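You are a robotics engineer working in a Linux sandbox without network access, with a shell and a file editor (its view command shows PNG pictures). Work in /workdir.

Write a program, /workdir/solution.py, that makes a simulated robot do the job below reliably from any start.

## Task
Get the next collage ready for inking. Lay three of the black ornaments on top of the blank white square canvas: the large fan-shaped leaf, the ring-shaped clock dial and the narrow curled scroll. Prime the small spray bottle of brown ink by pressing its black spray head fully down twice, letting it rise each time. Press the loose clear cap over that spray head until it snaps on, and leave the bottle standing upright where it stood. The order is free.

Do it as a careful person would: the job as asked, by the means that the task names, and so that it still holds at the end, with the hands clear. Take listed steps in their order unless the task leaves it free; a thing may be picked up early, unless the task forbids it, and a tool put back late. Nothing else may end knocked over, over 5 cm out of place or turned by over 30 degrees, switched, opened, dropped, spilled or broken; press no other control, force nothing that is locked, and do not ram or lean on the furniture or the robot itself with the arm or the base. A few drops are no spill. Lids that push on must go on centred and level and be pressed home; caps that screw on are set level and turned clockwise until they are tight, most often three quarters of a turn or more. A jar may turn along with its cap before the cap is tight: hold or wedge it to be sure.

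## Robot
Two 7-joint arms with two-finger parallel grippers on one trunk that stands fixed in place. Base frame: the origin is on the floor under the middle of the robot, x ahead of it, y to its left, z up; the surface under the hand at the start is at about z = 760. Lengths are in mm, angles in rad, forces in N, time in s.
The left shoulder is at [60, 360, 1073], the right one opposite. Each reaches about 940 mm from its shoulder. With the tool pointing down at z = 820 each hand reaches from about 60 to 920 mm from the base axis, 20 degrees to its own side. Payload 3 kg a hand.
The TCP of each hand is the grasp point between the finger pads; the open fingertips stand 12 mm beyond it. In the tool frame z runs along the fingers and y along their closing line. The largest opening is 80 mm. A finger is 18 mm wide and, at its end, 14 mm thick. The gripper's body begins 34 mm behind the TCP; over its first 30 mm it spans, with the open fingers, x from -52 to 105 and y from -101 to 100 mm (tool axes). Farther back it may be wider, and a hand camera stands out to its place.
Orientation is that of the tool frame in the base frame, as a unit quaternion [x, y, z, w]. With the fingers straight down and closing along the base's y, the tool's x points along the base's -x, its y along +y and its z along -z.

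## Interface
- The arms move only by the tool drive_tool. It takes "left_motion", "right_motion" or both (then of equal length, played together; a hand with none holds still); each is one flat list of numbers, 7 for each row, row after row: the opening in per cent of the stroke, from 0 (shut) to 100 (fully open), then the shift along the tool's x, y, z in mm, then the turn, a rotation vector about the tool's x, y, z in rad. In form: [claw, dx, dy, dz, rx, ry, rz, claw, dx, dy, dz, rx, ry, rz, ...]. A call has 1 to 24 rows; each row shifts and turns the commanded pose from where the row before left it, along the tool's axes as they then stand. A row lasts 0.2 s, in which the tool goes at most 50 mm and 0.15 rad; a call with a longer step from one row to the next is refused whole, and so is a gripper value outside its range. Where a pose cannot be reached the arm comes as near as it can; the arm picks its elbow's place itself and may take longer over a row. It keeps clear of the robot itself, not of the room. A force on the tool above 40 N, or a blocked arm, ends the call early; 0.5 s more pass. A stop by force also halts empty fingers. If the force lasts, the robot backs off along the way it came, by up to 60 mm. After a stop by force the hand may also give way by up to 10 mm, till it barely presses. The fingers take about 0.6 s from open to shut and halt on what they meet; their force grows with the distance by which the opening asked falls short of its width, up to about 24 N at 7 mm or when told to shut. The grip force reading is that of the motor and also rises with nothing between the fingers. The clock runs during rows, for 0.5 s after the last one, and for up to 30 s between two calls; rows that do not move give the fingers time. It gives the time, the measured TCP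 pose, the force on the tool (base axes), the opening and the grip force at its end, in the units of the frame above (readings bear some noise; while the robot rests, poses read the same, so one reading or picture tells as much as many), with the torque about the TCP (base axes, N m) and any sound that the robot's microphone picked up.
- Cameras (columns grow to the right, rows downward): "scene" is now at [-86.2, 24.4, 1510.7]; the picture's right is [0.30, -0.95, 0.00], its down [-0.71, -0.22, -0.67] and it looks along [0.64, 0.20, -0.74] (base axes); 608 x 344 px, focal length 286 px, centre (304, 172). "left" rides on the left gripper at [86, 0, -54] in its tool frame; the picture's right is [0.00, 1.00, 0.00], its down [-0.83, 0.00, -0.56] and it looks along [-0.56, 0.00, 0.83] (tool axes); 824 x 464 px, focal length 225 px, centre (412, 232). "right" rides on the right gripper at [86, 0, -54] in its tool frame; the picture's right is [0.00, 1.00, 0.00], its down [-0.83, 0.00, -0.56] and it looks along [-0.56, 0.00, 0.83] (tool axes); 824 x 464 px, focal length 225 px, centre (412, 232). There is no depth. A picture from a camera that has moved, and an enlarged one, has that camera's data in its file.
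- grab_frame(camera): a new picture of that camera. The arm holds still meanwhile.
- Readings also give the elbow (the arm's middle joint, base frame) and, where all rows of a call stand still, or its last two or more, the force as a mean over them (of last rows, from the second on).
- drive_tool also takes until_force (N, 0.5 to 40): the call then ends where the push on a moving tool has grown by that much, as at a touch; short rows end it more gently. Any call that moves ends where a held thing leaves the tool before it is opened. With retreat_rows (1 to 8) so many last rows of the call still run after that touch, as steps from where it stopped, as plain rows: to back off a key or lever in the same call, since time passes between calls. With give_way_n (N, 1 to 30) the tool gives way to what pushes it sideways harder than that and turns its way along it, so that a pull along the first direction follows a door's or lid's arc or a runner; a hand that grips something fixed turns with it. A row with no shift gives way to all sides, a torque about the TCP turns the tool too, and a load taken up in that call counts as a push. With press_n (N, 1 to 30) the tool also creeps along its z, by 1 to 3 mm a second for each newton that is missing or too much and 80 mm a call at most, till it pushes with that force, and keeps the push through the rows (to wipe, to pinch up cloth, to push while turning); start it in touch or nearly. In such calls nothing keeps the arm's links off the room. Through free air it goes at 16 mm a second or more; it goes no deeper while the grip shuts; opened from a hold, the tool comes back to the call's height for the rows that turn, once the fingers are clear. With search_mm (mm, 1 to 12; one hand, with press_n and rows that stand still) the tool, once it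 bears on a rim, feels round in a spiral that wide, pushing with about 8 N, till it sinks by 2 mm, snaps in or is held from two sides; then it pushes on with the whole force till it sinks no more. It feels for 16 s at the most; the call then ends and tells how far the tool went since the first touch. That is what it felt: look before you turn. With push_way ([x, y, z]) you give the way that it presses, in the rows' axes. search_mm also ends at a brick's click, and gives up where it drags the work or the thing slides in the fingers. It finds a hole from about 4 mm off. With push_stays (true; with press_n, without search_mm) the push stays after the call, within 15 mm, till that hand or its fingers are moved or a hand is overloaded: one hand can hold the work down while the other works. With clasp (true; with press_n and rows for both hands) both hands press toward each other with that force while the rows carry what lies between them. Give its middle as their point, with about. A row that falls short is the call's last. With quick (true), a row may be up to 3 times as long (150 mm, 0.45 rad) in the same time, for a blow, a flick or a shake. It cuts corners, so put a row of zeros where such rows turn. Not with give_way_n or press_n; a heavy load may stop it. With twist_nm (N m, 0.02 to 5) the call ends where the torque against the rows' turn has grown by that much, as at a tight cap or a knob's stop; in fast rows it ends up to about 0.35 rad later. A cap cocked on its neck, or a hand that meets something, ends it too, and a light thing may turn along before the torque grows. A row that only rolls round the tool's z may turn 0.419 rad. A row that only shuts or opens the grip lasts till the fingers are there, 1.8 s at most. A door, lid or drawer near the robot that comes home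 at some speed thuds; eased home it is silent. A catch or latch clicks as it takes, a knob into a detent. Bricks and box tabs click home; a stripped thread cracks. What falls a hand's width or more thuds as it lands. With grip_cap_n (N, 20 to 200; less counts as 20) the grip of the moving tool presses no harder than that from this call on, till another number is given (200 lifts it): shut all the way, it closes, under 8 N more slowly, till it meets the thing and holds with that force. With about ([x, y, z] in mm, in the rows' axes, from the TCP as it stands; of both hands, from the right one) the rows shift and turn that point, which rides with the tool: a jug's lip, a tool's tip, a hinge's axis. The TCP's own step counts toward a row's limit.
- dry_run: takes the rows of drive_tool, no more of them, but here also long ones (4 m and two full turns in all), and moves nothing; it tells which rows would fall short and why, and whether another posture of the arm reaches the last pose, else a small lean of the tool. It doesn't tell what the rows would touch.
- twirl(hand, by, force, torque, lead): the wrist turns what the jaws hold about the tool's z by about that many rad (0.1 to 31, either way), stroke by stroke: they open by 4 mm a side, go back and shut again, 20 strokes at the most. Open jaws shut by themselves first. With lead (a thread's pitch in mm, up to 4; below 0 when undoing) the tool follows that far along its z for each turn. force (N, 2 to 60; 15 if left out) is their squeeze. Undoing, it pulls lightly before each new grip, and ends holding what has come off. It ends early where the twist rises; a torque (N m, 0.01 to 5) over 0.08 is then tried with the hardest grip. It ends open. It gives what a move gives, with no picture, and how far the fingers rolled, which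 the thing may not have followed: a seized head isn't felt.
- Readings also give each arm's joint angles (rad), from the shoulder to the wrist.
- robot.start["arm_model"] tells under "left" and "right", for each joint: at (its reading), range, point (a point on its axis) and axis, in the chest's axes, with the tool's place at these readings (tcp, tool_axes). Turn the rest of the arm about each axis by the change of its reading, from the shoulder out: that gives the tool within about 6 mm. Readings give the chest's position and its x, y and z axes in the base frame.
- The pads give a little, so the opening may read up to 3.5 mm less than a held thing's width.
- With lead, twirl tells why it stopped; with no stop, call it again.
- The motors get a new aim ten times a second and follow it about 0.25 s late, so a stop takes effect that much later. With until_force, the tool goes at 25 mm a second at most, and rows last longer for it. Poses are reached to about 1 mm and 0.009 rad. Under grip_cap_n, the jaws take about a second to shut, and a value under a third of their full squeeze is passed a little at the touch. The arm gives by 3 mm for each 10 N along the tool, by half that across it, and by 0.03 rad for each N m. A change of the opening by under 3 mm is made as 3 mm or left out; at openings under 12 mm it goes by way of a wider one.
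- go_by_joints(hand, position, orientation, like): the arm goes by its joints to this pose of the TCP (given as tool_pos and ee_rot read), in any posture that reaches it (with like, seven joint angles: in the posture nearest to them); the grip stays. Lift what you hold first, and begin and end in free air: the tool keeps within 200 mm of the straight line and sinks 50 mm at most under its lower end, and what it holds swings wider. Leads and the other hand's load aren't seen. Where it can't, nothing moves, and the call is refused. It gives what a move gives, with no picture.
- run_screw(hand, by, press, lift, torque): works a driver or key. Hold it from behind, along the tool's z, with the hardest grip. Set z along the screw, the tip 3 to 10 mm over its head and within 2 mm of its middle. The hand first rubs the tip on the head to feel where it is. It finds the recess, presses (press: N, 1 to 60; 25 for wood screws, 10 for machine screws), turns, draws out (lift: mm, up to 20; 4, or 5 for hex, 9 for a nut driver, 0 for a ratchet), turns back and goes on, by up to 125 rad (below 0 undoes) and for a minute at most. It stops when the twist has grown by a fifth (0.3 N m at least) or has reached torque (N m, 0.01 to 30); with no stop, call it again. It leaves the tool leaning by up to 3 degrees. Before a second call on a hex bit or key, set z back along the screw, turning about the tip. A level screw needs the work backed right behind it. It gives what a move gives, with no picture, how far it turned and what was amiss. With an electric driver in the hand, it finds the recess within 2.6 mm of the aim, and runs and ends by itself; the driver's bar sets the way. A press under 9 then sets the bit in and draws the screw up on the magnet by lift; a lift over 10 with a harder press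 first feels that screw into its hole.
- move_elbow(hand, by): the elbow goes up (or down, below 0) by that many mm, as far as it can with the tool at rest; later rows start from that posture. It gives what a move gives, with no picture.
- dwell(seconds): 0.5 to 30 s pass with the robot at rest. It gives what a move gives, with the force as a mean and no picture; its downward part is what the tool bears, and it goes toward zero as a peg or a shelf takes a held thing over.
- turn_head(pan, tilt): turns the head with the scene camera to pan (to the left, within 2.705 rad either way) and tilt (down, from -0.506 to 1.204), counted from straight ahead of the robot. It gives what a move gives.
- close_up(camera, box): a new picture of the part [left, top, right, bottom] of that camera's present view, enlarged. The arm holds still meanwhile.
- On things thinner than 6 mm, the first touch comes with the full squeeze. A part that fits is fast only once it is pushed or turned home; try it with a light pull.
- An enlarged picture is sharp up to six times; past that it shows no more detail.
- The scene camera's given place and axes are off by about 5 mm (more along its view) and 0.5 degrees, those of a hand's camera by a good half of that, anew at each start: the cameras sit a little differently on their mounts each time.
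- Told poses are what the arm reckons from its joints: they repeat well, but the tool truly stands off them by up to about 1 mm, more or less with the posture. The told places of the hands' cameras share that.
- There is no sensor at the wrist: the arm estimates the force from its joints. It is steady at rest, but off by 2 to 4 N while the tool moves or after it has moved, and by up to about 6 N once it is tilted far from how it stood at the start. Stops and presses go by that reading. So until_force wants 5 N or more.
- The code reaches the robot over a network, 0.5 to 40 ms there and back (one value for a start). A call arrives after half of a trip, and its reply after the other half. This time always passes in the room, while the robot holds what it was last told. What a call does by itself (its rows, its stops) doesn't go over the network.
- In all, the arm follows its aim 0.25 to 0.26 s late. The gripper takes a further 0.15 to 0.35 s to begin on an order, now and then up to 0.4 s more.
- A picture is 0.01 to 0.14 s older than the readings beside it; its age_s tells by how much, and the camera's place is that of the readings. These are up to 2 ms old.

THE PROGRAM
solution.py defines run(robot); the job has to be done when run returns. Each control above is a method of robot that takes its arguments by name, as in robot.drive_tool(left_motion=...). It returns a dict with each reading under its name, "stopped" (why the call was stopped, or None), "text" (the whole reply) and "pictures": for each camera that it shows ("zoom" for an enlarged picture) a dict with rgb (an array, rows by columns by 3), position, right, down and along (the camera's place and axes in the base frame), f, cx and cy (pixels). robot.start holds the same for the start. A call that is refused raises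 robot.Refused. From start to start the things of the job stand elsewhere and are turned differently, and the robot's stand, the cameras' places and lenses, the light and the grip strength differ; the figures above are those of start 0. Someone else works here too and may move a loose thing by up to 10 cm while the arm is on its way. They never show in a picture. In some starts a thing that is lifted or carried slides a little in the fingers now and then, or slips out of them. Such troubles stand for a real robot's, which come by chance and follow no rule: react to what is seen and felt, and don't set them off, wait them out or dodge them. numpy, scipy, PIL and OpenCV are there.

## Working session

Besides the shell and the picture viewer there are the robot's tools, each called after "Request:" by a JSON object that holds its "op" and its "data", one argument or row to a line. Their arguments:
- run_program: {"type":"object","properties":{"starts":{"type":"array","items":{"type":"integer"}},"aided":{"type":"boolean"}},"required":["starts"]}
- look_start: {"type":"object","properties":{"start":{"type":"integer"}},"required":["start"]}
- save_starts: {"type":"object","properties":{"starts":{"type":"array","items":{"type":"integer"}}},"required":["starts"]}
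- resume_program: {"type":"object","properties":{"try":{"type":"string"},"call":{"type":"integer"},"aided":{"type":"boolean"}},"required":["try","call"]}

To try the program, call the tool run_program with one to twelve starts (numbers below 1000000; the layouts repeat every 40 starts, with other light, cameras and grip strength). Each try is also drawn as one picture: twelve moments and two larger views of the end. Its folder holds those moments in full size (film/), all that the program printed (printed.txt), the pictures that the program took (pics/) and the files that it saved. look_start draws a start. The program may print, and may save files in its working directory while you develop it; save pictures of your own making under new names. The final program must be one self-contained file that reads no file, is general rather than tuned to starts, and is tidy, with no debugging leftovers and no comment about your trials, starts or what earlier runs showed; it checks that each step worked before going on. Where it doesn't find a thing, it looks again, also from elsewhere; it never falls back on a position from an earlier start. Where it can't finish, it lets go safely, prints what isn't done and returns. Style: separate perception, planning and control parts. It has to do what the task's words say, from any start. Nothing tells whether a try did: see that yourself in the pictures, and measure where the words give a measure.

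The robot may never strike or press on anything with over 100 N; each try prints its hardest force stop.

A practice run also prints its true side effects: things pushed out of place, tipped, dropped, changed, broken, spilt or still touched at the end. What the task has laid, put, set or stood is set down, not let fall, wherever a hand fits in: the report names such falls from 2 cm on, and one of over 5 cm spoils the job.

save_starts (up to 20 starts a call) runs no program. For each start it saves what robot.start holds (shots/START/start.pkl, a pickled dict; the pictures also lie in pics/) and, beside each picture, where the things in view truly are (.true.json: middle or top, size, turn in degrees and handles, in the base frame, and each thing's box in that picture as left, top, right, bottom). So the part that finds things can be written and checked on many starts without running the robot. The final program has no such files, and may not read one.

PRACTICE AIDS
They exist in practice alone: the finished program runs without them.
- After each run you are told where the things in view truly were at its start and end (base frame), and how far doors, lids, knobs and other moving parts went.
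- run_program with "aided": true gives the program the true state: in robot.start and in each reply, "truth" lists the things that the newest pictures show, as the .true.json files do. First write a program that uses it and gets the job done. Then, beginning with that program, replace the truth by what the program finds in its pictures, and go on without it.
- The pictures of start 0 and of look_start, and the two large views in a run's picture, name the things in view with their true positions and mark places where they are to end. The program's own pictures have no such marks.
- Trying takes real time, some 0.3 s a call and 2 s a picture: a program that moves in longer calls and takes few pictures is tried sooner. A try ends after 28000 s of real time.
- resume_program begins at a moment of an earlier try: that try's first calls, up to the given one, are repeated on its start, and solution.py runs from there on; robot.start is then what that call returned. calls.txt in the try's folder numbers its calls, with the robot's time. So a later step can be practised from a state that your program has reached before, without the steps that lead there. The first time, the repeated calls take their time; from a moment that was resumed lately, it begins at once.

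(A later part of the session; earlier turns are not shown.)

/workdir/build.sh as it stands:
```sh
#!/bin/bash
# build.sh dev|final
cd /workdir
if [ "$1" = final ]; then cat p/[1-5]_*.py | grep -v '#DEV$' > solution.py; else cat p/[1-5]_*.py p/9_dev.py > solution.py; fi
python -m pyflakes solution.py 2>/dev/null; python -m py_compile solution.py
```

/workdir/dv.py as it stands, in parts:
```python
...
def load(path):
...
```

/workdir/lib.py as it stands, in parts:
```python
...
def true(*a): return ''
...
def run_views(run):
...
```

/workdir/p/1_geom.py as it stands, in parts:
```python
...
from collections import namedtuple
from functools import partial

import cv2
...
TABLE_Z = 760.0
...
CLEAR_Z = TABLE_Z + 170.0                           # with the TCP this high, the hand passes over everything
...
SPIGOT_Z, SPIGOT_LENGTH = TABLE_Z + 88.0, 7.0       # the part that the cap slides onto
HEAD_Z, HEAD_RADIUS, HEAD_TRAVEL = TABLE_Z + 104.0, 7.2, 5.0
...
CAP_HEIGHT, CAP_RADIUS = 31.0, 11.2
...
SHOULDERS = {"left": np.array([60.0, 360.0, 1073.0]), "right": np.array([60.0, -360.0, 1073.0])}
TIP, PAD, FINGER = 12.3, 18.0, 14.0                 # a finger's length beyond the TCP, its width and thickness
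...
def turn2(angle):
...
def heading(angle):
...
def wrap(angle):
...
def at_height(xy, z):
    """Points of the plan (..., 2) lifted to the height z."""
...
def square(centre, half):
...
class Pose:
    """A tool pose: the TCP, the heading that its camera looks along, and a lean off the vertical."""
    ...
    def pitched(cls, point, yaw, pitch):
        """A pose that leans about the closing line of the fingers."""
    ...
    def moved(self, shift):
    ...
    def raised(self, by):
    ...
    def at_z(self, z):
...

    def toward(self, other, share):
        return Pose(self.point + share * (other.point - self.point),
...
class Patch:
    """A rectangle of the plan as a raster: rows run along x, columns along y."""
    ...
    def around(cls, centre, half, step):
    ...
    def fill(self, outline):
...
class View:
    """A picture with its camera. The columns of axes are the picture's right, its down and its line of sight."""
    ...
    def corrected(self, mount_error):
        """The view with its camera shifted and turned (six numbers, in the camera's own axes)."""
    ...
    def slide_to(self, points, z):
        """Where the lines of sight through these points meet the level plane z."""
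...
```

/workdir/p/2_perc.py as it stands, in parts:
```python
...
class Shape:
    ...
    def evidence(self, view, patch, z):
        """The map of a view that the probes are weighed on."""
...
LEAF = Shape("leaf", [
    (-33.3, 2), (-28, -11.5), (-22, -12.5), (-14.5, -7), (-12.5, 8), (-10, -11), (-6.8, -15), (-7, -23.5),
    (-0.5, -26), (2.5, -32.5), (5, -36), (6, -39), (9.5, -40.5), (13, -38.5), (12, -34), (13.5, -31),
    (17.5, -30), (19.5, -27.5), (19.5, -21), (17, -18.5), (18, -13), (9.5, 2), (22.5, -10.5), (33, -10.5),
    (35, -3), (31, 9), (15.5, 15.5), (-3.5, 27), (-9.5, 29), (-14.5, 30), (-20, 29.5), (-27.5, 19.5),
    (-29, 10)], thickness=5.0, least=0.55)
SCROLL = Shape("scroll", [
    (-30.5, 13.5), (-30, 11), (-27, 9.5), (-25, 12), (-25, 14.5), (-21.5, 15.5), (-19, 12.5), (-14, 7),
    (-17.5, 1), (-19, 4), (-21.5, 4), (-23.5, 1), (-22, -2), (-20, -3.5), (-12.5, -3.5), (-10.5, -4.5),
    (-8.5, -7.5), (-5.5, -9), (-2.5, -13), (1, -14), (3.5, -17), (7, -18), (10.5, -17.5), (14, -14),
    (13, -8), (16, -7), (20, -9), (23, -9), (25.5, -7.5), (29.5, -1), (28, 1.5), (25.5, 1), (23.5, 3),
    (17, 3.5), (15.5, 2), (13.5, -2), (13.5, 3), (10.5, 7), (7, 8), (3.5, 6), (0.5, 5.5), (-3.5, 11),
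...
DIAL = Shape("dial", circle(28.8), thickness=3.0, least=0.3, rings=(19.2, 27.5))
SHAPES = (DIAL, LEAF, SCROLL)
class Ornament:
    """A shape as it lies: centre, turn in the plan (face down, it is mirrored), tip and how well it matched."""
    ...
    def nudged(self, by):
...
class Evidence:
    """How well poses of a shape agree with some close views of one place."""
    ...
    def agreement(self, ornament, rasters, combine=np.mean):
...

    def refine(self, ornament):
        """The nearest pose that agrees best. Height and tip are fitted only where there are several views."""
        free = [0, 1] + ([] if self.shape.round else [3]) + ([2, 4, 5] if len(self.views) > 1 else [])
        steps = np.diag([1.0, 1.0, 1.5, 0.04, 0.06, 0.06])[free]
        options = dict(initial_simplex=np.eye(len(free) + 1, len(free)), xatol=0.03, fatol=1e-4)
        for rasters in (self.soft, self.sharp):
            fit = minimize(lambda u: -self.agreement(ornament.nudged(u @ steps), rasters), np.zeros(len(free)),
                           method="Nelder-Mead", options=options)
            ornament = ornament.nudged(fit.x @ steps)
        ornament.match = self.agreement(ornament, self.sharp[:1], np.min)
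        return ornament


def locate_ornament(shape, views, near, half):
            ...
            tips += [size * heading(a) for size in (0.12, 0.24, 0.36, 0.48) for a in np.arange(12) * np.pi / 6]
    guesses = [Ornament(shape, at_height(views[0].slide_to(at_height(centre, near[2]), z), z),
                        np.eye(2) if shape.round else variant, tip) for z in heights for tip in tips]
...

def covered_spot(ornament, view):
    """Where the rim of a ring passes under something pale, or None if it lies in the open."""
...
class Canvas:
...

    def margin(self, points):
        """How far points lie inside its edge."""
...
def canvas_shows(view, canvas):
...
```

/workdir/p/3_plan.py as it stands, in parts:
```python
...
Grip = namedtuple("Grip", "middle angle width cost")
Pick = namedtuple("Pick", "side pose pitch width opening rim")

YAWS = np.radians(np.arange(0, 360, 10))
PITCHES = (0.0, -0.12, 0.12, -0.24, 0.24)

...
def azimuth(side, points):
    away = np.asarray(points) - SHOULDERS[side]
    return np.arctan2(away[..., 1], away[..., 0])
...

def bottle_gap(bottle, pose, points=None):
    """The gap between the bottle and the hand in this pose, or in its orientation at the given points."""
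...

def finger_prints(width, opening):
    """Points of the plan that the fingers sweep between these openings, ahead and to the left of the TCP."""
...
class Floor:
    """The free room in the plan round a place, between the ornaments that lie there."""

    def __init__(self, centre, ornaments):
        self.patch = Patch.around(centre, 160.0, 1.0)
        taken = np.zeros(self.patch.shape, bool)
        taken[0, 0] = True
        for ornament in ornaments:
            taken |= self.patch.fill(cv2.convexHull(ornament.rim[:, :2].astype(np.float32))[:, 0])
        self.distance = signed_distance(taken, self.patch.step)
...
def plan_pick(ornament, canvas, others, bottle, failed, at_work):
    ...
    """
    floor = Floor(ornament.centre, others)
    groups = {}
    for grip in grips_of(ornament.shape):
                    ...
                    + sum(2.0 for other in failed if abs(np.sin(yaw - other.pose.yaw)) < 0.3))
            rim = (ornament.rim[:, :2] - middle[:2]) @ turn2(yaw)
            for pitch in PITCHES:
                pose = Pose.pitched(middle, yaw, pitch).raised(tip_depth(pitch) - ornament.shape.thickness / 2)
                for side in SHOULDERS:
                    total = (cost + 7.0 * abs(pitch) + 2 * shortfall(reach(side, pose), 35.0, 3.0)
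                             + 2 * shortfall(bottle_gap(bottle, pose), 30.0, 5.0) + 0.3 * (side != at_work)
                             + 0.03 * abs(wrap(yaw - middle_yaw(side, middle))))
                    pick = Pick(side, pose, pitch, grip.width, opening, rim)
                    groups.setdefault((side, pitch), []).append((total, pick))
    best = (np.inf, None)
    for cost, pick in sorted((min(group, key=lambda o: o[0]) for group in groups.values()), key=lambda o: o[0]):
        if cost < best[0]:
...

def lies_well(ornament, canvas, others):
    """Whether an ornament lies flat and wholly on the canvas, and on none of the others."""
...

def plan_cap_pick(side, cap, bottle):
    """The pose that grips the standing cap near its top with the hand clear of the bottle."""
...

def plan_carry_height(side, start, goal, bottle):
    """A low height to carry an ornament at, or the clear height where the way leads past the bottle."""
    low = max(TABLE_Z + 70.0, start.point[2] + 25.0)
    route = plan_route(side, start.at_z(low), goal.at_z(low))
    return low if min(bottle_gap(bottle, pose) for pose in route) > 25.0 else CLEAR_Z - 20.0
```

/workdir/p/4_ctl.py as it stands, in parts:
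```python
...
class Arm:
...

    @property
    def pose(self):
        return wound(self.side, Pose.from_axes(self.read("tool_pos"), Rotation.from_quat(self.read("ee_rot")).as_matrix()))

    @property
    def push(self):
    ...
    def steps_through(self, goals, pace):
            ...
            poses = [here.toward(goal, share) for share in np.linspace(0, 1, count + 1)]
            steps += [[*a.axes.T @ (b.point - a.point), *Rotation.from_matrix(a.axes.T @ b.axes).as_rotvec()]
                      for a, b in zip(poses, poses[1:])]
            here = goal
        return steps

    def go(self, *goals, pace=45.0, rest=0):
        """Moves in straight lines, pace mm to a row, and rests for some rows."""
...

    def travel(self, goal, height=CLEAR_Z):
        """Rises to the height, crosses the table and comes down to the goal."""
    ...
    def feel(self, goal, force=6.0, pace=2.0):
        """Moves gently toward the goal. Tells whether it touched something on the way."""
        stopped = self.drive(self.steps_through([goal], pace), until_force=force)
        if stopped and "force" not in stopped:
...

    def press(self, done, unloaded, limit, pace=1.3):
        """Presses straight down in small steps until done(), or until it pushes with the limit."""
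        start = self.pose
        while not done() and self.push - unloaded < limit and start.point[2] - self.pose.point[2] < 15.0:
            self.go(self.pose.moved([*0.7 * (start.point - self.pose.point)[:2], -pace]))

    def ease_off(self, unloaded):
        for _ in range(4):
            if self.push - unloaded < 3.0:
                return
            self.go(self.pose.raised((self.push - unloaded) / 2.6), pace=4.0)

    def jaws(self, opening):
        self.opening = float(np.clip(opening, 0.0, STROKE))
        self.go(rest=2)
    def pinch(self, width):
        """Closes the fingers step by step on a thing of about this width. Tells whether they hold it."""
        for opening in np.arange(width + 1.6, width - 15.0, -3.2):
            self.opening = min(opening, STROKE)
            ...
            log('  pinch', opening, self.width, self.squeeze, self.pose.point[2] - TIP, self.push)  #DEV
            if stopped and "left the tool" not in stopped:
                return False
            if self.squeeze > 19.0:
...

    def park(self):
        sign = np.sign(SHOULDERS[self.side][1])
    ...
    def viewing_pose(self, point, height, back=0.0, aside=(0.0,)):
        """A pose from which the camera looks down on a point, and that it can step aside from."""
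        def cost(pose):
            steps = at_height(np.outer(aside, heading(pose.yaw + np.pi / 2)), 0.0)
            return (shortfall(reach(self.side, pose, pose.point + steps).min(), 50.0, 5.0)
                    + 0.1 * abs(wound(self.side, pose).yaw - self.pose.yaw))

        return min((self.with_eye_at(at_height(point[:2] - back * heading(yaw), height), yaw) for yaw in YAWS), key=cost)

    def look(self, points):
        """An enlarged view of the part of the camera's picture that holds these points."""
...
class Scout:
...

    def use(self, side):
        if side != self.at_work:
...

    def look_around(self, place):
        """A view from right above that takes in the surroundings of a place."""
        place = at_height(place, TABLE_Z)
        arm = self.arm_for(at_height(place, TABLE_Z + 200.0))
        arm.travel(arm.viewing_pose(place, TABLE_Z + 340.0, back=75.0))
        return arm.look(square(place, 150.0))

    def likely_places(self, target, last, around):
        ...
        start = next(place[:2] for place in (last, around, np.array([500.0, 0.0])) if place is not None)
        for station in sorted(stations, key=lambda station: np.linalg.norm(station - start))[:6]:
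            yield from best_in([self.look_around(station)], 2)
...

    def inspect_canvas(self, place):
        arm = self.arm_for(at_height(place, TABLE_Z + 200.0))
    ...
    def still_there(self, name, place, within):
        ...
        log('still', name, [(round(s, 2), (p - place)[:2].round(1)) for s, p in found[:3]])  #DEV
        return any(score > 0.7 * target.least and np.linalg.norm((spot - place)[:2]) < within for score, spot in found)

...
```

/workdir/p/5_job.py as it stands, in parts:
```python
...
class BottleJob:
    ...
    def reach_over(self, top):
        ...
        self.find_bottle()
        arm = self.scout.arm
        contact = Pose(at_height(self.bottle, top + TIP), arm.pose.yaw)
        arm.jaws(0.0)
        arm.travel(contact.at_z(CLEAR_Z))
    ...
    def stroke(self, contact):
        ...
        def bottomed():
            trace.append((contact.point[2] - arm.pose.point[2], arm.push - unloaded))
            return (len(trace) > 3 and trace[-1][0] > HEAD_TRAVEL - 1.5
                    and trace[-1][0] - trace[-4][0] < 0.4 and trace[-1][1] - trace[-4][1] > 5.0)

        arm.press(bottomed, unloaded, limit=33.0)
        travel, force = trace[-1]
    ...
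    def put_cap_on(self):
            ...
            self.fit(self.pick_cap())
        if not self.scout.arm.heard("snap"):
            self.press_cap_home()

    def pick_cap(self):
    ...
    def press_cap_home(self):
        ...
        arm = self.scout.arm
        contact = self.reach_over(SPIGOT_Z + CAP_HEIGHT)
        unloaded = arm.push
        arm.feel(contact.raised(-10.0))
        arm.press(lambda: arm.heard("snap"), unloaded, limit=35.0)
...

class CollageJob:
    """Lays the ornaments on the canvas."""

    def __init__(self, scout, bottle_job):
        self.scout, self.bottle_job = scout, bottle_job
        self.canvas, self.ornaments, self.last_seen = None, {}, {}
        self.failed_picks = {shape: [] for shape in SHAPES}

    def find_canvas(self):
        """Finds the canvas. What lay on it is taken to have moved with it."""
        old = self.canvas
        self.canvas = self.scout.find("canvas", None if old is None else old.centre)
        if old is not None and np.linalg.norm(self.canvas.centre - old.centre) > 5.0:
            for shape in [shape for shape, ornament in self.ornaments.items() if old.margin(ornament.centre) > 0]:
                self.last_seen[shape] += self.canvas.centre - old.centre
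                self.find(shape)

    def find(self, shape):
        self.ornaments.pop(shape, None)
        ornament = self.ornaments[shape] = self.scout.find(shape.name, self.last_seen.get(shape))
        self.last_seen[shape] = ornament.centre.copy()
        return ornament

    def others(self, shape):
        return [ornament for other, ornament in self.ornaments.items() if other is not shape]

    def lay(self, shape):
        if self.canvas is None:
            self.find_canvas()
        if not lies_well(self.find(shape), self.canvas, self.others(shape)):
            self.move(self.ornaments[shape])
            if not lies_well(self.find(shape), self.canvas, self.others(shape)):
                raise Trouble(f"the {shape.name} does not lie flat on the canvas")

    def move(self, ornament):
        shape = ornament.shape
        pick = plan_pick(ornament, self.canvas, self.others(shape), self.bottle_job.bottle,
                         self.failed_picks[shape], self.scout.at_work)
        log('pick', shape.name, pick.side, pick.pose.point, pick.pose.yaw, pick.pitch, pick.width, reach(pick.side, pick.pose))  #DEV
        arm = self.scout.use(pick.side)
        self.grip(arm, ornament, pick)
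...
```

View /workdir/v/a.png

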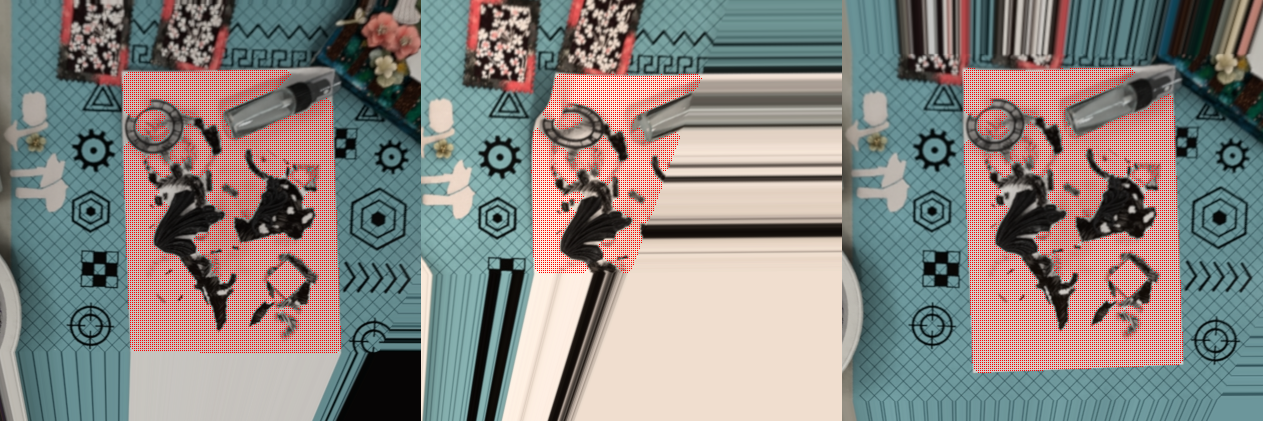

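```bash
cd /workdir && python - <<'E'
s=open('p/3_plan.py').read()
s=s.replace('''Pick = namedtuple("Pick", "side pose pitch width opening rim")
''','''Pick = namedtuple("Pick", "side pose pitch width opening rim")
Hold = namedtuple("Hold", "pose slide")
''')
s=s.replace("PITCHES = (0.0, -0.12, 0.12, -0.24, 0.24)","PITCHES = (0.0, -0.05, 0.05, -0.1, 0.1, -0.17, 0.17, -0.26, 0.26, -0.38, 0.38, 0.52)")
s=s.replace('''def bottle_gap(''','''def within_reach(side, pose):
    """The pose, leaning outward as little as it takes for the arm to get there."""
    outward = -heading(azimuth(side, pose.point) + np.pi / 2)
    poses = [Pose(pose.point, pose.yaw, pose.lean + size * outward) for size in np.arange(0.0, 0.6, 0.05)]
    return max(poses, key=lambda leaning: min(reach(side, leaning), 10.0))


def bottle_gap(''')
s=s.replace('''def finger_prints(''','''def grip_pose(middle, yaw, pitch):
    """The pose that has the low part of the fingers' ends at a point."""
    pose = Pose.pitched(middle, yaw, pitch)
    low_side = -np.sign(pose.axes[2, 0]) * max(PAD / 2 - 1.0 / max(abs(pitch), 0.1), 0.0)
    return pose.moved(at_height(-pose.axes @ [low_side, 0.0, TIP], tip_depth(pitch)))


def finger_prints(''')
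i=s.index("            rim = (ornament.rim[:, :2] - middle[:2])"); j=s.index("    best = (np.inf, None)")
s=s[:i]+'''            for pitch in PITCHES:
                pose = grip_pose(middle - [0.0, 0.0, ornament.shape.thickness / 2], yaw, pitch)
                rim = (ornament.rim - pose.point)[:, :2] @ turn2(yaw)
                for side in SHOULDERS:
                    total = (cost + 14.0 * abs(pitch) + shortfall(reach(side, pose), 20.0, 4.0)
                             + 2 * shortfall(bottle_gap(bottle, pose), 30.0, 5.0) + 0.3 * (side != at_work)
                             + 0.03 * abs(wrap(yaw - middle_yaw(side, middle))))
                    pick = Pick(side, pose, pitch, grip.width, opening, rim)
                    groups.setdefault((side, pitch), []).append((total, pick))
'''+s[j:]
i=s.index("def lies_well("); j=s.index("def plan_cap_pick(")
s=s[:i]+'''def plan_holds(side, sheet, ornament, others, bottle):
    """Ways, the best first, for a hand to hold a sheet down while an ornament is slid off its far edge."""
    points, depth = sheet
    floor = Floor(ornament.centre, others, 330.0)
    options = []
    for point in points[(depth > 10.0)][::7]:
        distance = np.linalg.norm(ornament.centre[:2] - point)
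        way = (ornament.centre[:2] - point) / distance
        ahead, aside = ((points - ornament.centre[:2]) @ turn2(np.arctan2(way[1], way[0]))).T
        slide = ahead[abs(aside) < 30.0].max() - 5.0
        for pitch in (-0.3, 0.0):
            pose = grip_pose(at_height(point, TABLE_Z + 1.0), azimuth(side, point), pitch)
            cost = (2 * shortfall(distance, 240.0, 170.0) + shortfall(floor.gap(point[None]), 40.0, 22.0)
                    + shortfall(reach(side, pose), 40.0, 8.0) + shortfall(bottle_gap(bottle, pose), 30.0, 8.0)
                    + slide / 40.0 + pitch)
            options.append((cost, Hold(pose, slide * way)))
    return [hold for cost, hold in sorted(options, key=lambda option: option[0]) if cost < 20.0]


def lies_well(ornament, canvas, others):
    """Whether an ornament lies flat and wholly on the canvas, and on none of the others."""
    log('  lies', ornament.centre[2] - Canvas.TOP, np.linalg.norm(ornament.tip), canvas.margin(ornament.rim).min(), Floor(ornament.centre, others).gap(ornament.rim))  #DEV
    return (abs(ornament.centre[2] - Canvas.TOP) < 7.0 and np.linalg.norm(ornament.tip) < 0.2
            and canvas.margin(ornament.rim).min() > 1.0 and Floor(ornament.centre, others).gap(ornament.rim) > -1.5)


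'''+s[j:]
s=s.replace('''    def __init__(self, centre, ornaments):
        self.patch = Patch.around(centre, 160.0, 1.0)''','''    def __init__(self, centre, ornaments, half=160.0):
        self.patch = Patch.around(centre, half, 1.0)''')
i=s.index("def plan_carry_height(")
s=s[:i]+'''def plan_carry_height(side, start, goal, bottle):
    """A low height to carry a thing at, or a greater one where the way leads past the bottle."""
    low = TABLE_Z + 70.0
    route = plan_route(side, start.at_z(low), goal.at_z(low))
    return low if min(bottle_gap(bottle, pose) for pose in route) > 25.0 else CLEAR_Z - 20.0
'''
open('p/3_plan.py','w').write(s)

s=open('p/4_ctl.py').read()
i=s.index("    def go(self"); j=s.index("    def travel(")
s=s[:i]+'''    def follow(self, goals, pace, rest=0, **options):
        """Moves in straight lines, pace mm to a row, and rests for some rows. Returns why it stopped, or None."""
        for _ in range(8):
            stopped = self.drive(self.steps_through(goals, pace) + [np.zeros(6)] * rest, **options)
            if not (stopped and "left the tool" in stopped and self.holds):
                break
            distances = [np.linalg.norm(goal.point - self.pose.point) for goal in goals]
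            goals = goals[np.argmin(distances):] if goals else goals
        return stopped

    def go(self, *goals, pace=45.0, rest=0):
        stopped = self.follow(goals, pace, rest)
        if stopped:
            raise Trouble(f"the {self.side} arm was stopped: {stopped}")
        if goals and np.linalg.norm(self.pose.point - goals[-1].point) > 25.0:
            raise Trouble(f"the {self.side} arm does not get to its goal")

    def can_go(self, *goals):
        """Whether the arm could pass through these poses, clear of the other arm."""
        poses = [self.pose, *goals]
        rows = [float(v) for a, b in zip(poses, poses[1:]) for v in (0.0, *a.step_to(b))]
        return "fall short" not in self.robot.dry_run(**{f"{self.side}_motion": rows})["text"]

'''+s[j:]
s=s.replace('''            steps += [[*a.axes.T @ (b.point - a.point), *Rotation.from_matrix(a.axes.T @ b.axes).as_rotvec()]
                      for a, b in zip(poses, poses[1:])]
''','''            steps += [a.step_to(b) for a, b in zip(poses, poses[1:])]
''')
s=s.replace("stopped = self.drive(self.steps_through([goal], pace), until_force=force)","stopped = self.follow([goal], pace, until_force=force)")
i=s.index("    def press(self"); j=s.index("    def ease_off(")
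s=s[:i]+'''    def press(self, done, unloaded, limit, pace=1.3):
        """Presses straight down in small steps until done(), or until it pushes with the limit.

        Tells whether it ended at the limit.
        """
        start = self.pose
        while not done() and start.point[2] - self.pose.point[2] < 15.0:
            if self.push - unloaded > limit:
                return True
            if self.feel(self.pose.moved([*0.7 * (start.point - self.pose.point)[:2], -pace]), None, 45.0):
                return True
        return False

'''+s[j:]
s=s.replace('''        stopped = self.follow([goal], pace, until_force=force)''','''        stopped = self.follow([goal], pace, **({"until_force": force} if force else {}))''')
s=s.replace('''        def cost(pose):
            steps = at_height(np.outer(aside, heading(pose.yaw + np.pi / 2)), 0.0)
            return (shortfall(reach(self.side, pose, pose.point + steps).min(), 50.0, 5.0)
                    + 0.1 * abs(wound(self.side, pose).yaw - self.pose.yaw))

        return min((self.with_eye_at(at_height(point[:2] - back * heading(yaw), height), yaw) for yaw in YAWS), key=cost)
''','''        def cost(pose):
            steps = at_height(np.outer(aside, heading(pose.yaw + np.pi / 2)), 0.0)
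            return (shortfall(reach(self.side, pose, pose.point + steps).min(), 50.0, 8.0)
                    + 0.1 * abs(wound(self.side, pose).yaw - self.pose.yaw) + 5.0 * np.linalg.norm(pose.lean))

        return min((self.with_eye_at(at_height(point[:2] - back * heading(yaw), height), yaw, pitch)
                    for yaw in YAWS for pitch in (0.0, -0.15, 0.15, -0.3, -0.5)), key=cost)
''')
s=s.replace('''    def look_around(self, place):
        """A view from right above that takes in the surroundings of a place."""
        place = at_height(place, TABLE_Z)
        arm = self.arm_for(at_height(place, TABLE_Z + 200.0))
        arm.travel(arm.viewing_pose(place, TABLE_Z + 340.0, back=75.0))
        return arm.look(square(place, 150.0))''','''    def look_around(self, place, half=150.0):
        """A view from right above that takes in the surroundings of a place."""
        place = at_height(place, TABLE_Z)
        arm = self.arm_for(at_height(place, TABLE_Z + 200.0))
        arm.travel(arm.viewing_pose(place, TABLE_Z + 340.0, back=half - 75.0))
        return arm.look(square(place, half))''')
s=s.replace("key=lambda station: np.linalg.norm(station - start))[:6]:","key=lambda station: np.linalg.norm(station - start)):")
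s=s.replace('''    def use(self, side):''','''    @property
    def other_arm(self):
        return next(arm for side, arm in self.arms.items() if side != self.at_work)

    def use(self, side):''')
s=s.replace("return any(score > 0.7 * target.least and","return any(score > 0.55 * target.least and")
open('p/4_ctl.py','w').write(s)

s=open('p/1_geom.py').read()
s=s.replace('''    def toward(self, other, share):''','''    def step_to(self, other):
        """The shift and turn, in this pose's axes, that lead to another pose."""
        axes = self.axes.T
        return [*axes @ (other.point - self.point), *Rotation.from_matrix(axes @ other.axes).as_rotvec()]

    def toward(self, other, share):''')
open('p/1_geom.py','w').write(s)
E
grep -h "still" runs/022_start*/log.txt | cut -c1-110 | head -30
```

```text
74 still bottle ((1.48 (1.20 0.10)))
77 still bottle ((2.96 (1.20 0)))
120 still bottle ((1.30 (1.30 -0.50)))
129 still cap ((1.37 (0.20 -2)) (0.74 (19.80 63.10)))
137 still bottle ((2.78 (0.80 1.10)) (0.02 (-32.80 25.90)) (0.02 (74.40 -21.30)))
74 still bottle ((0.81 (0.70 -0.80)))
78 still bottle ((2.89 (0.20 -0)))
120 still bottle ((1.09 (1.40 -0.10)))
129 still cap ((0.88 (19.90 63.20)) (0.68 (-0.40 -1.90)))
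136 still bottle ((2.54 (0.50 0.80)) (0.02 (-30.70 38.40)) (0.01 (84.50 -10.40)))
141 still cap ((0.91 (-1.20 -2)) (0.68 (-15.20 86.20)))
152 still bottle ((2.73 (0.60 0.10)) (0.01 (-38.60 26.50)))
74 still bottle ((2.85 (0.30 -0.60)))
78 still bottle ((2.84 (0 -0.80)))
114 still bottle ((2.83 (0.60 -0.20)))
117 still bottle ((2.83 (-0.10 -0.10)))
144 still bottle ((2.86 (0.80 -0.60)))
153 still cap ((1.01 (-0.90 -2.30)) (0.71 (18.70 62.10)))
162 still bottle ((2.81 (-0.10 -0.60)) (0.03 (-36.10 15.40)) (0.03 (-47.30 -23.80)))
76 still bottle ((1.64 (0.40 -0.10)))
80 still bottle ((2.89 (0.30 0.80)))
127 still bottle ((1.71 (0.30 -0.30)))
136 still cap ((1.05 (-0.90 -1.60)) (0.83 (15.20 64.20)) (0.56 (80.30 22.90)))
148 still bottle ((2.79 (-0.10 -0.40)))
```

```bash
cd /workdir && python - <<'E'
s=open('p/4_ctl.py').read()
i=s.index("    def press(self"); j=s.index("    def ease_off(")
s=s[:i]+'''    def press(self, done, unloaded, limit, pace=1.3):
        """Presses straight down in small steps until done(), or until it pushes with the limit."""
        start = self.pose
        while not done() and self.push - unloaded < limit and start.point[2] - self.pose.point[2] < 15.0:
            if self.follow([self.pose.moved([*0.7 * (start.point - self.pose.point)[:2], -pace])], 5.0):
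                return

'''+s[j:]
s=s.replace('''**({"until_force": force} if force else {}))''','''until_force=force)''')
s=s.replace("score > 0.55 * target.least and","score > 0.45 * target.least and")
s=s.replace('''            if stopped and "left the tool" not in stopped:
                return False''','''            if (stopped and "left the tool" not in stopped) or self.width < width - 9.0:
                return False''')
s=s.replace("np.arange(width + 1.6, width - 15.0, -3.2)","np.arange(width + 1.6, width - 19.0, -3.2)")
s=s.replace('''    def park(self):''','''    def hold_down(self, pose):
        """Comes in along the fingers and presses their shut tips on the table."""
        self.jaws(0.0)
        self.travel(backed_off(pose))
        self.go(pose.raised(12.0), pace=30.0, rest=1)
        unloaded = self.push
        self.feel(pose.raised(-6.0))
        self.press(lambda: False, unloaded, limit=10.0, pace=2.0)

    def leave(self):
        self.go(self.pose.raised(12.0), pace=6.0)
        self.go(backed_off(self.pose))
        self.park()

    def park(self):''')
s=s.replace('''    def can_go(self, *goals):
        """Whether the arm could pass through these poses, clear of the other arm."""
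        poses = [self.pose, *goals]
''','''    def can_come_to(self, pose):
        """Whether the arm could come in along its fingers to a pose, clear of the other arm."""
        poses = [self.pose, *plan_route(self.side, self.pose, backed_off(pose))[::3], backed_off(pose), pose]
''')
open('p/4_ctl.py','w').write(s)

s=open('p/3_plan.py').read()
s=s.replace('''def bottle_gap(''','''def backed_off(pose):
    """The pose drawn back along its fingers to the clear height."""
    along = pose.axes[:, 2]
    return pose.moved(along * min((CLEAR_Z - pose.point[2]) / along[2], 0.0))


def bottle_gap(''')
s=s.replace('''    floor = Floor(ornament.centre, others)
    groups = {}''','''    floor = Floor(ornament.centre, others + [canvas] * int(canvas.margin(ornament.centre) < 0.0))
    groups = {}''')
s=s.replace('''between the ornaments that lie there."""

    def __init__(self, centre, ornaments, half=160.0):''','''between the things that lie there."""

    def __init__(self, centre, things, half=160.0):''')
s=s.replace('''        for ornament in ornaments:
            taken |= self.patch.fill(cv2.convexHull(ornament.rim[:, :2].astype(np.float32))[:, 0])''','''        for thing in things:
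            taken |= self.patch.fill(cv2.convexHull(thing.rim[:, :2].astype(np.float32))[:, 0])''')
open('p/3_plan.py','w').write(s)

s=open('p/2_perc.py').read()
s=s.replace('''    def margin(self, points):''','''    @property
    def rim(self):
        return self.centre[:2] + self.RIM @ turn2(self.angle).T

    def margin(self, points):''')
s=s.replace('''    def refine(self, ornament):
        """The nearest pose that agrees best. Height and tip are fitted only where there are several views."""
        free = [0, 1] + ([] if self.shape.round else [3]) + ([2, 4, 5] if len(self.views) > 1 else [])
''','''    def refine(self, ornament, tips=((0.0, 0.0),)):
        """The nearest pose that agrees best, trying these changes of its tip. Only several views give its height."""
        ornament = max((ornament.nudged(np.array([0.0, 0.0, 0.0, 0.0, *tip])) for tip in tips),
                       key=lambda guess: self.agreement(guess, self.soft))
        several = len(self.views) > 1
        free = [True, True, several, not self.shape.round] + 2 * [several or len(tips) > 1]
''')
s=s.replace('''        steps = np.diag([1.0, 1.0, 1.5, 0.04, 0.06, 0.06])[free]
        options = dict(initial_simplex=np.eye(len(free) + 1, len(free)), xatol=0.03, fatol=1e-4)
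        for rasters in (self.soft, self.sharp):
            fit = minimize(lambda u: -self.agreement(ornament.nudged(u @ steps), rasters), np.zeros(len(free)),
''','''        steps = np.diag([1.0, 1.0, 1.5, 0.04, 0.06, 0.06])[free]
        options = dict(initial_simplex=np.eye(len(steps) + 1, len(steps)), xatol=0.03, fatol=1e-4)
        for rasters in (self.soft, self.sharp):
            fit = minimize(lambda u: -self.agreement(ornament.nudged(u @ steps), rasters), np.zeros(len(steps)),
''')
open('p/2_perc.py','w').write(s)
E
cat > t_hand.py <<'E'
from lib import *
import lib
vs=run_views('022_start12'); lib.log=lambda *a:None
o=locate_ornament(DIAL,[v for v in vs if 247<v.t<254],np.array([776,208,763.]),50.)
me=np.array([2.66372, 1.05427, -0.89518, -0.00073, 0.00377, 0.00246])
lib.log=lambda *a:print('   ',*a)
for run in ('029_start12','028_start12','024_start12'):
    meta=pickle.load(open(f'runs/{run}/views.pkl','rb'))
    fs=sorted(glob.glob(f'runs/{run}/pics/*_zoom.png'),key=lambda f:int(os.path.basename(f).split('_')[0]))[-len(meta):]
    V=[View(cv2.imread(f)[...,::-1].copy(),m['position'],m['axes'],m['focal'],m['centre']).corrected(me) for f,m in zip(fs,meta)]
    for v in V[-3:]:
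        shift=v.position-V[0].position
        g=o.nudged(np.array([*shift,0,0,0]))
        a=Evidence(DIAL,[v],g.centre,50.).refine(g)
        print(run,shift,a.centre-g.centre,a.match,covered_spot(a,v))
E
python t_hand.py
```

```text
      covered 0.9932025
029_start12 [22.39 16.    7.  ] [ 1.05 -0.29  0.  ] 0.15799744951786024 [822.97 238.83 769.5 ]
      covered 0.13491537
029_start12 [35.  25.2  7.8] [-0.54 -0.11  0.  ] 0.177541846839367 None
      covered 0.099455126
029_start12 [35.1 25.1 38.4] [-0.57 -0.45  0.  ] 0.19357656749568386 None
      covered 0.94790137
028_start12 [22.59 16.2   8.2 ] [ 0.51 -0.32  0.  ] 0.16913550963193363 [823.35 236.65 770.79]
      covered 0.8463434
028_start12 [34.9 23.7  7.4] [-0.66 -0.52  0.  ] 0.16689542126461762 [834.06 245.07 769.96]
      covered 0.7611046
028_start12 [35.21 23.9  37.7 ] [-0.71 -0.35  0.  ] 0.2297835728518444 [836.58 241.23 800.24]
      covered 0.8987214
024_start12 [-31.8 -16.6  11. ] [-0.31  0.12  0.  ] 0.2824707078621571 [763.74 211.41 773.72]
      covered 0.8876518
024_start12 [-32.4 -16.3  25.5] [-0.72  0.04  0.  ] 0.2958377035620914 [764.46 209.93 788.07]
      covered 1.0241297
024_start12 [-31.3 -16.2  41.1] [-0.45  0.18  0.  ] 0.2636427245970531 [767.93 207.19 803.57]
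```

```bash
cd /workdir && python - <<'E'
s=open('p/2_perc.py').read()
i=s.index("    def refine(self"); j=s.index("        steps = np.diag([1.0, 1.0, 1.5")
s=s[:i]+'''    def refine(self, *guesses):
        """The pose that agrees best, near the best of the guesses. Only several views give its height and tip."""
        ornament = max(guesses, key=lambda guess: self.agreement(guess, self.soft))
        several = len(self.views) > 1
        free = [True, True, several, not self.shape.round, several, several]
'''+s[j:]
s=s.replace('''        ornament.match = self.agreement(ornament, self.sharp[:1], np.min)
        return ornament
''','''        ornament.match = self.agreement(ornament, self.sharp[:1], np.min)
        ornament.covered = covered_spot(ornament, self.views[0])
        return ornament
''')
i=s.index("    guesses = [Ornament(shape, at_height(views[0]"); j=s.index("def covered_spot(")
s=s[:i]+'''    return evidence.refine(*[Ornament(shape, at_height(views[0].slide_to(at_height(centre, near[2]), z), z),
                                      np.eye(2) if shape.round else variant, tip) for z in heights for tip in tips])


def locate_held_ring(shape, view, pose):
    """The pose of a ring that the fingers of a hand in this pose hold across its middle."""
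    guesses = [Ornament(shape, pose.point + depth * pose.axes[:, 2], np.eye(2), pose.lean + tip * pose.axes[:2, 1])
               for depth in np.arange(-4.0, TIP) for tip in np.arange(-0.5, 0.51, 0.05)]
    return Evidence(shape, [view], pose.point + 6.0 * pose.axes[:, 2], 70.0).refine(*guesses)


'''+s[j:]
open('p/2_perc.py','w').write(s)

s=open('p/5_job.py').read()
s=s.replace('''            return (len(trace) > 3 and trace[-1][0] > HEAD_TRAVEL - 1.5
                    and trace[-1][0] - trace[-4][0] < 0.4 and trace[-1][1] - trace[-4][1] > 5.0)

        arm.press(bottomed, unloaded, limit=33.0)''','''            return (len(trace) > 2 and trace[-1][0] > HEAD_TRAVEL - 1.2
                    and trace[-1][0] - trace[-3][0] < 0.3 and trace[-1][1] - trace[-3][1] > 3.5)

        arm.press(bottomed, unloaded, limit=32.0)''')
i=s.index("class CollageJob:")
s=s[:i]+'''class CollageJob:
    """Lays the ornaments on the canvas."""

    def __init__(self, scout, bottle_job):
        self.scout, self.bottle_job = scout, bottle_job
        self.canvas, self.ornaments, self.last_seen = None, {}, {}
        self.failed_picks = {shape: [] for shape in SHAPES}
        self.fallen, self.checked = set(), set()

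    @property
    def bottle(self):
        return self.bottle_job.bottle

    def find_canvas(self):
        """Finds the canvas and tells whether it has moved. What lay on it is looked for anew."""
        old = self.canvas
        self.canvas = self.scout.find("canvas", None if old is None else old.centre)
        if old is None or self.canvas.margin(old.rim).min() > -5.0:
            return False
        for shape in [shape for shape, ornament in self.ornaments.items() if old.margin(ornament.centre) > 0]:
            self.last_seen[shape] += self.canvas.centre - old.centre
            self.checked.discard(shape)
            self.find(shape)
        return True

    def find(self, shape):
        self.ornaments.pop(shape, None)
        ornament = self.ornaments[shape] = self.scout.find(shape.name, self.last_seen.get(shape))
        self.last_seen[shape] = ornament.centre.copy()
        return ornament

    def others(self, shape):
        return [ornament for other, ornament in self.ornaments.items() if other is not shape]

    def is_laid(self, shape):
        return lies_well(self.find(shape), self.canvas, self.others(shape)) and shape not in self.fallen

    def lay(self, shape):
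        if self.canvas is None:
            self.find_canvas()
        if not self.is_laid(shape):
            self.move(self.ornaments[shape])
            self.find_canvas()
            if not self.is_laid(shape):
                raise Trouble(f"the {shape.name} does not lie flat on the canvas")
        self.checked.add(shape)

    def move(self, ornament):
        shape = ornament.shape
        self.checked.clear()
        pick = plan_pick(ornament, self.canvas, self.others(shape), self.bottle,
                         self.failed_picks[shape], self.scout.at_work)
        log('pick', shape.name, pick.side, pick.pose.point, pick.pose.yaw, pick.pitch, pick.width, reach(pick.side, pick.pose))  #DEV
        sheet = None if ornament.covered is None else self.scout.find_sheet(ornament)
        arm = self.scout.use(pick.side)
        self.grip(arm, ornament, pick)
        taken = arm.pose
        del self.ornaments[shape]
        try:
            if sheet is not None:
                self.slide_off(arm, ornament, sheet)
            arm.go(within_reach(arm.side, arm.pose.at_z(taken.point[2] + 25.0)), pace=6.0)
            log('lifted', arm.width, arm.squeeze)  #DEV
            if not arm.holds:
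                raise Trouble(f"the {shape.name} is not in the fingers")
            self.set_down(arm, shape, pick)
        except Trouble:
            if not arm.holds:
                self.fallen.add(shape)
                self.failed_picks[shape].append(pick)
                self.last_seen[shape] = at_height(arm.pose.point, TABLE_Z + 3.0)
            arm.put_back(taken)
            raise
        self.fallen.discard(shape)

    def grip(self, arm, ornament, pick):
        """Sets the fingertips on the surface beside the ornament and closes them on its edge."""
        shape, depth = ornament.shape, tip_depth(pick.pitch)
        arm.jaws(pick.opening)
        arm.travel(pick.pose.raised(85.0))
        again = Evidence(shape, [arm.look(square(ornament.centre, 50.0))], ornament.centre, 50.0).refine(ornament)
        log('again', again.centre - ornament.centre, again.match, ornament.match)  #DEV
        if again.match < 0.55 * ornament.match or np.linalg.norm(again.centre - ornament.centre) > 3.5:
            raise Trouble(f"the {shape.name} was moved")
        ground = Canvas.TOP if self.canvas.margin(ornament.centre) > 0.0 else TABLE_Z + 1.0
        arm.settle(pick.pose.raised(12.0), within=1.0)
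        arm.feel(pick.pose.at_z(ground + depth - 5.0))
        log('touch', (arm.pose.point - pick.pose.point)[:2], arm.pose.point[2] - depth, arm.push)  #DEV
        beside = arm.pose.point[2] < max(ground + depth + 3.3, pick.pose.point[2] + 2.0)
        if not (beside and arm.pinch(pick.width)):
            self.failed_picks[shape].append(pick)
            arm.jaws(pick.opening)
            raise Trouble(f"the fingers do not close on the {shape.name}")

    def slide_off(self, arm, ornament, sheet):
        """Slides a ring that is caught in a sheet off its edge, while the other hand holds the sheet down."""
        helper, taken = self.scout.other_arm, arm.pose
        holds = plan_holds(helper.side, sheet, ornament, self.others(ornament.shape), self.bottle)
        hold = next((hold for hold in holds[:90:3] if helper.can_come_to(hold.pose)), None)
        log('hold', len(holds), hold and (hold.pose.point, hold.pose.lean, hold.slide))  #DEV
        if hold is None:
            return
        try:
            helper.hold_down(hold.pose)
            arm.go(taken.raised(8.0), pace=4.0)
            for share in (1.0, 1.4, 1.8):
                arm.go(within_reach(arm.side, taken.moved(at_height(share * hold.slide, 8.0))), pace=4.0, rest=1)
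                ring = locate_held_ring(ornament.shape, arm.look(square(arm.pose.point, 55.0)), arm.pose)
                log('slid', share, arm.pose.point - ring.centre, ring.tip, ring.match, ring.covered)  #DEV
                if ring.covered is None:
                    break
            arm.go(arm.pose.raised(17.0), pace=6.0)
        finally:
            helper.leave()

    def lower_onto_canvas(self, arm, shape, pick):
        """Carries the held ornament to a free place and lowers it until it touches. Returns that pose."""
        confirmed = False
        for _ in range(4):
            pose = plan_place(pick, self.canvas, self.others(shape), self.bottle)[1]
            height = plan_carry_height(arm.side, arm.pose, pose, self.bottle)
            log('place', pose.point, pose.yaw, reach(arm.side, pose), bottle_gap(self.bottle, pose), height)  #DEV
            arm.travel(pose.raised(35.0), height)
            shows = confirmed or canvas_shows(arm.look(square(self.canvas.centre, 125.0)), self.canvas)
            log('canvas again', shows, true(shape.name))  #DEV
            if shows > 0.25:
                arm.settle(pose.raised(14.0), within=1.0)
                if arm.feel(pose.raised(-6.0), force=5.0):
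                    return pose
                arm.go(pose.raised(35.0))
            confirmed = not self.find_canvas()
        raise Trouble("the canvas is not under the hand")

    def set_down(self, arm, shape, pick):
        pose = self.lower_onto_canvas(arm, shape, pick)
        log('down', arm.pose.point - pose.point, arm.push, arm.width)  #DEV
        arm.go(arm.pose.raised(1.0))
        arm.jaws(arm.width + 8.0)
        self.last_seen[shape] = at_height(pose.point[:2] + turn2(pose.yaw) @ pick.rim.mean(axis=0), Canvas.TOP + 2.0)
        arm.withdraw()


def attempt(scout, step, *arguments):
    """Repeats a step until it works. Returns the last trouble, or None."""
    for _ in range(5):
        try:
            step(*arguments)
            return None
        except Trouble as error:
            trouble = error
            log('TROUBLE', step.__name__, error)  #DEV
        with suppress(Trouble):
            scout.arm.withdraw()
        if isinstance(trouble, Missing):
            break
    return trouble


def run(robot):
    scout = Scout(robot)
    bottle = BottleJob(scout)
    collage = CollageJob(scout, bottle)
    troubles = {"looking over the table": attempt(scout, scout.survey),
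                "priming the bottle": attempt(scout, bottle.prime),
                "capping the bottle": attempt(scout, bottle.put_cap_on)}
    for shape in SHAPES[1:]:
        attempt(scout, collage.find, shape)
    for shape in 3 * SHAPES:
        step = f"laying the {shape.name}"
        if shape not in collage.checked and not isinstance(troubles.get(step), Missing):
            troubles[step] = attempt(scout, collage.lay, shape)
    troubles["clearing the hands"] = attempt(scout, scout.arm.park)
    for step, trouble in troubles.items():
        if trouble:
            print(f"Not done: {step} ({trouble})")
    finish()  #DEV
'''
s=s.replace('''        if not self.scout.arm.heard("snap"):
            self.press_cap_home()
''','''        if not any(arm.heard("snap") for arm in self.scout.arms.values()):
            self.press_cap_home()
        if not self.scout.still_there("bottle", self.bottle, 10.0):
            self.find_bottle()
''')
s=s.replace('''        arm = self.scout.arm
        contact = self.reach_over(SPIGOT_Z + CAP_HEIGHT)
        unloaded = arm.push''','''        contact = self.reach_over(SPIGOT_Z + CAP_HEIGHT)
        arm = self.scout.arm
        unloaded = arm.push''')
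open('p/5_job.py','w').write(s)

s=open('p/4_ctl.py').read()
s=s.replace('''    def inspect_canvas(self, place):''','''    def find_sheet(self, ornament):
        """The sheet that an ornament is caught in. Most of it lies on the side away from the covered spot."""
        middle = ornament.centre - 3.5 * (ornament.covered - ornament.centre)
        return locate_sheet(self.look_around(middle, 190.0), middle, ornament.covered)

    def inspect_canvas(self, place):''')
open('p/4_ctl.py','w').write(s)
s=open('p/1_geom.py').read()
s=s.replace("from functools import partial\n","from contextlib import suppress\nfrom functools import partial\n")
open('p/1_geom.py','w').write(s)
E
./build.sh dev; cat > t_plan.py <<'E'
from lib import *
import lib,time
lib.log=lambda *a:None
vs=run_views('022_start12')
o=locate_ornament(DIAL,[v for v in vs if 247<v.t<254],np.array([776,208,763.]),50.)
v=[v for v in vs if abs(v.position[2]-1180)<8][0]
sheet=locate_sheet(v,o.centre-3.5*(o.covered-o.centre),o.covered)
leaf=Ornament(LEAF,[681,172,764],np.eye(2)); scroll=Ornament(SCROLL,[700,92,763],np.eye(2))
t=time.time(); H=plan_holds('right',sheet,o,[leaf,scroll],np.array([420,-20,836.])); print(len(H),time.time()-t)
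for h in H[:30:6]: print(h.pose.point,h.pose.yaw,h.pose.lean,h.slide,backed_off(h.pose).point)
cv=Canvas([415,255],0)
for sh,c in ((LEAF,(782,22)),(SCROLL,(800,-58)),(SCROLL,(880,-58)),(DIAL,(880,51))):
  for a in (0,1.57):
    t=time.time(); p=plan_pick(Ornament(sh,[*c,763],turn2(a)),cv,[],np.array([520,-170,836.]),[],'right')
    print(sh.name,c,p.side,p.pose.point,round(p.pose.yaw,2),p.pitch,round(p.width),round(reach(p.side,p.pose),1),round(time.time()-t,1))
print(within_reach('left',Pose([850,109,783],0.2)).lean)
E
python t_plan.py
```

```text
Traceback (most recent call last):
  File "/workdir/t_plan.py", line 9, in <module>
    t=time.time(); H=plan_holds('right',sheet,o,[leaf,scroll],np.array([420,-20,836.])); print(len(H),time.time()-t)
                     ~~~~~~~~~~^^^^^^^^^^^^^^^^^^^^^^^^^^^^^^^^^^^^^^^^^^^^^^^^^^^^^^^^
  File "p", line 856, in plan_holds
  File "p", line 672, in azimuth
ValueError: operands could not be broadcast together with shapes (2,) (3,) 
```

```bash
cd /workdir && sed -i 's/    away = np.asarray(points) - SHOULDERS\[side\]$/    away = np.asarray(points)[..., :2] - SHOULDERS[side][:2]/' p/3_plan.py && python t_plan.py
```

```text
440 0.2536625862121582
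[606.8   39.12 775.41] 0.6305213049497491 [ 0.18 -0.24] [37.73 37.53] [568.18  10.92 930.  ]
[570.7   87.24 775.41] 0.7192467714654317 [ 0.2  -0.23] [48.92 28.89] [534.73  55.74 930.  ]
[600.8   37.12 775.41] 0.6333934688057425 [ 0.18 -0.24] [38.33 37.27] [562.25   8.82 930.  ]
[605.36  38.07 773.3 ] 0.6305213049497491 [-0.  0.] [37.73 37.53] [605.36  38.07 930.  ]
[594.78  43.14 775.41] 0.6459510731849711 [ 0.18 -0.24] [40.09 36.4 ] [556.6   14.35 930.  ]
leaf (782, 22) left [782.6   22.87 773.23] 5.06 -0.05 63 10.3 0.3
leaf (782, 22) left [781.71  22.81 772.8 ] 0.35 0.0 63 4.3 0.3
scroll (800, -58) right [798.73 -59.7  773.73] 5.93 -0.05 24 10.7 0.3
scroll (800, -58) right [801.7  -59.28 773.73] 1.22 -0.05 24 7.1 0.3
scroll (880, -58) right [874.42 -56.95 776.15] 3.75 0.52 49 5.9 0.3
scroll (880, -58) right [881.91 -58.7  773.3 ] 1.22 0.0 24 -73.8 0.3
dial (880, 51) left [879.99  51.   773.8 ] 5.15 0.0 58 -74.7 0.4
dial (880, 51) left [880.   51.  773.8] 5.15 0.0 58 -74.7 0.4
[-0.08 -0.24]
```

```bash
cd /workdir && ./build.sh dev && cat > lg.sh <<'E'
#!/bin/bash
# lg.sh [grep pattern] [lines] [cols]: logs of the last run call
cd /workdir; n=$(ls -d runs/* | tail -1 | cut -d_ -f1)
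for d in ${n}_start*; do echo == $d $(tail -1 $d/log.txt | cut -c1-40) $(cat $d/printed.txt | tail -3); grep "${1:-TROUBLE\|!!.*reach\|!!.*left the\|!!.*thud\|!!.*limit\| pick \| hold \| slid \| lies\| touch (\| pressed}" $d/log.txt | cut -c1-${3:-130} | head -${2:-40}; done
E
```

```text
(no output)
```

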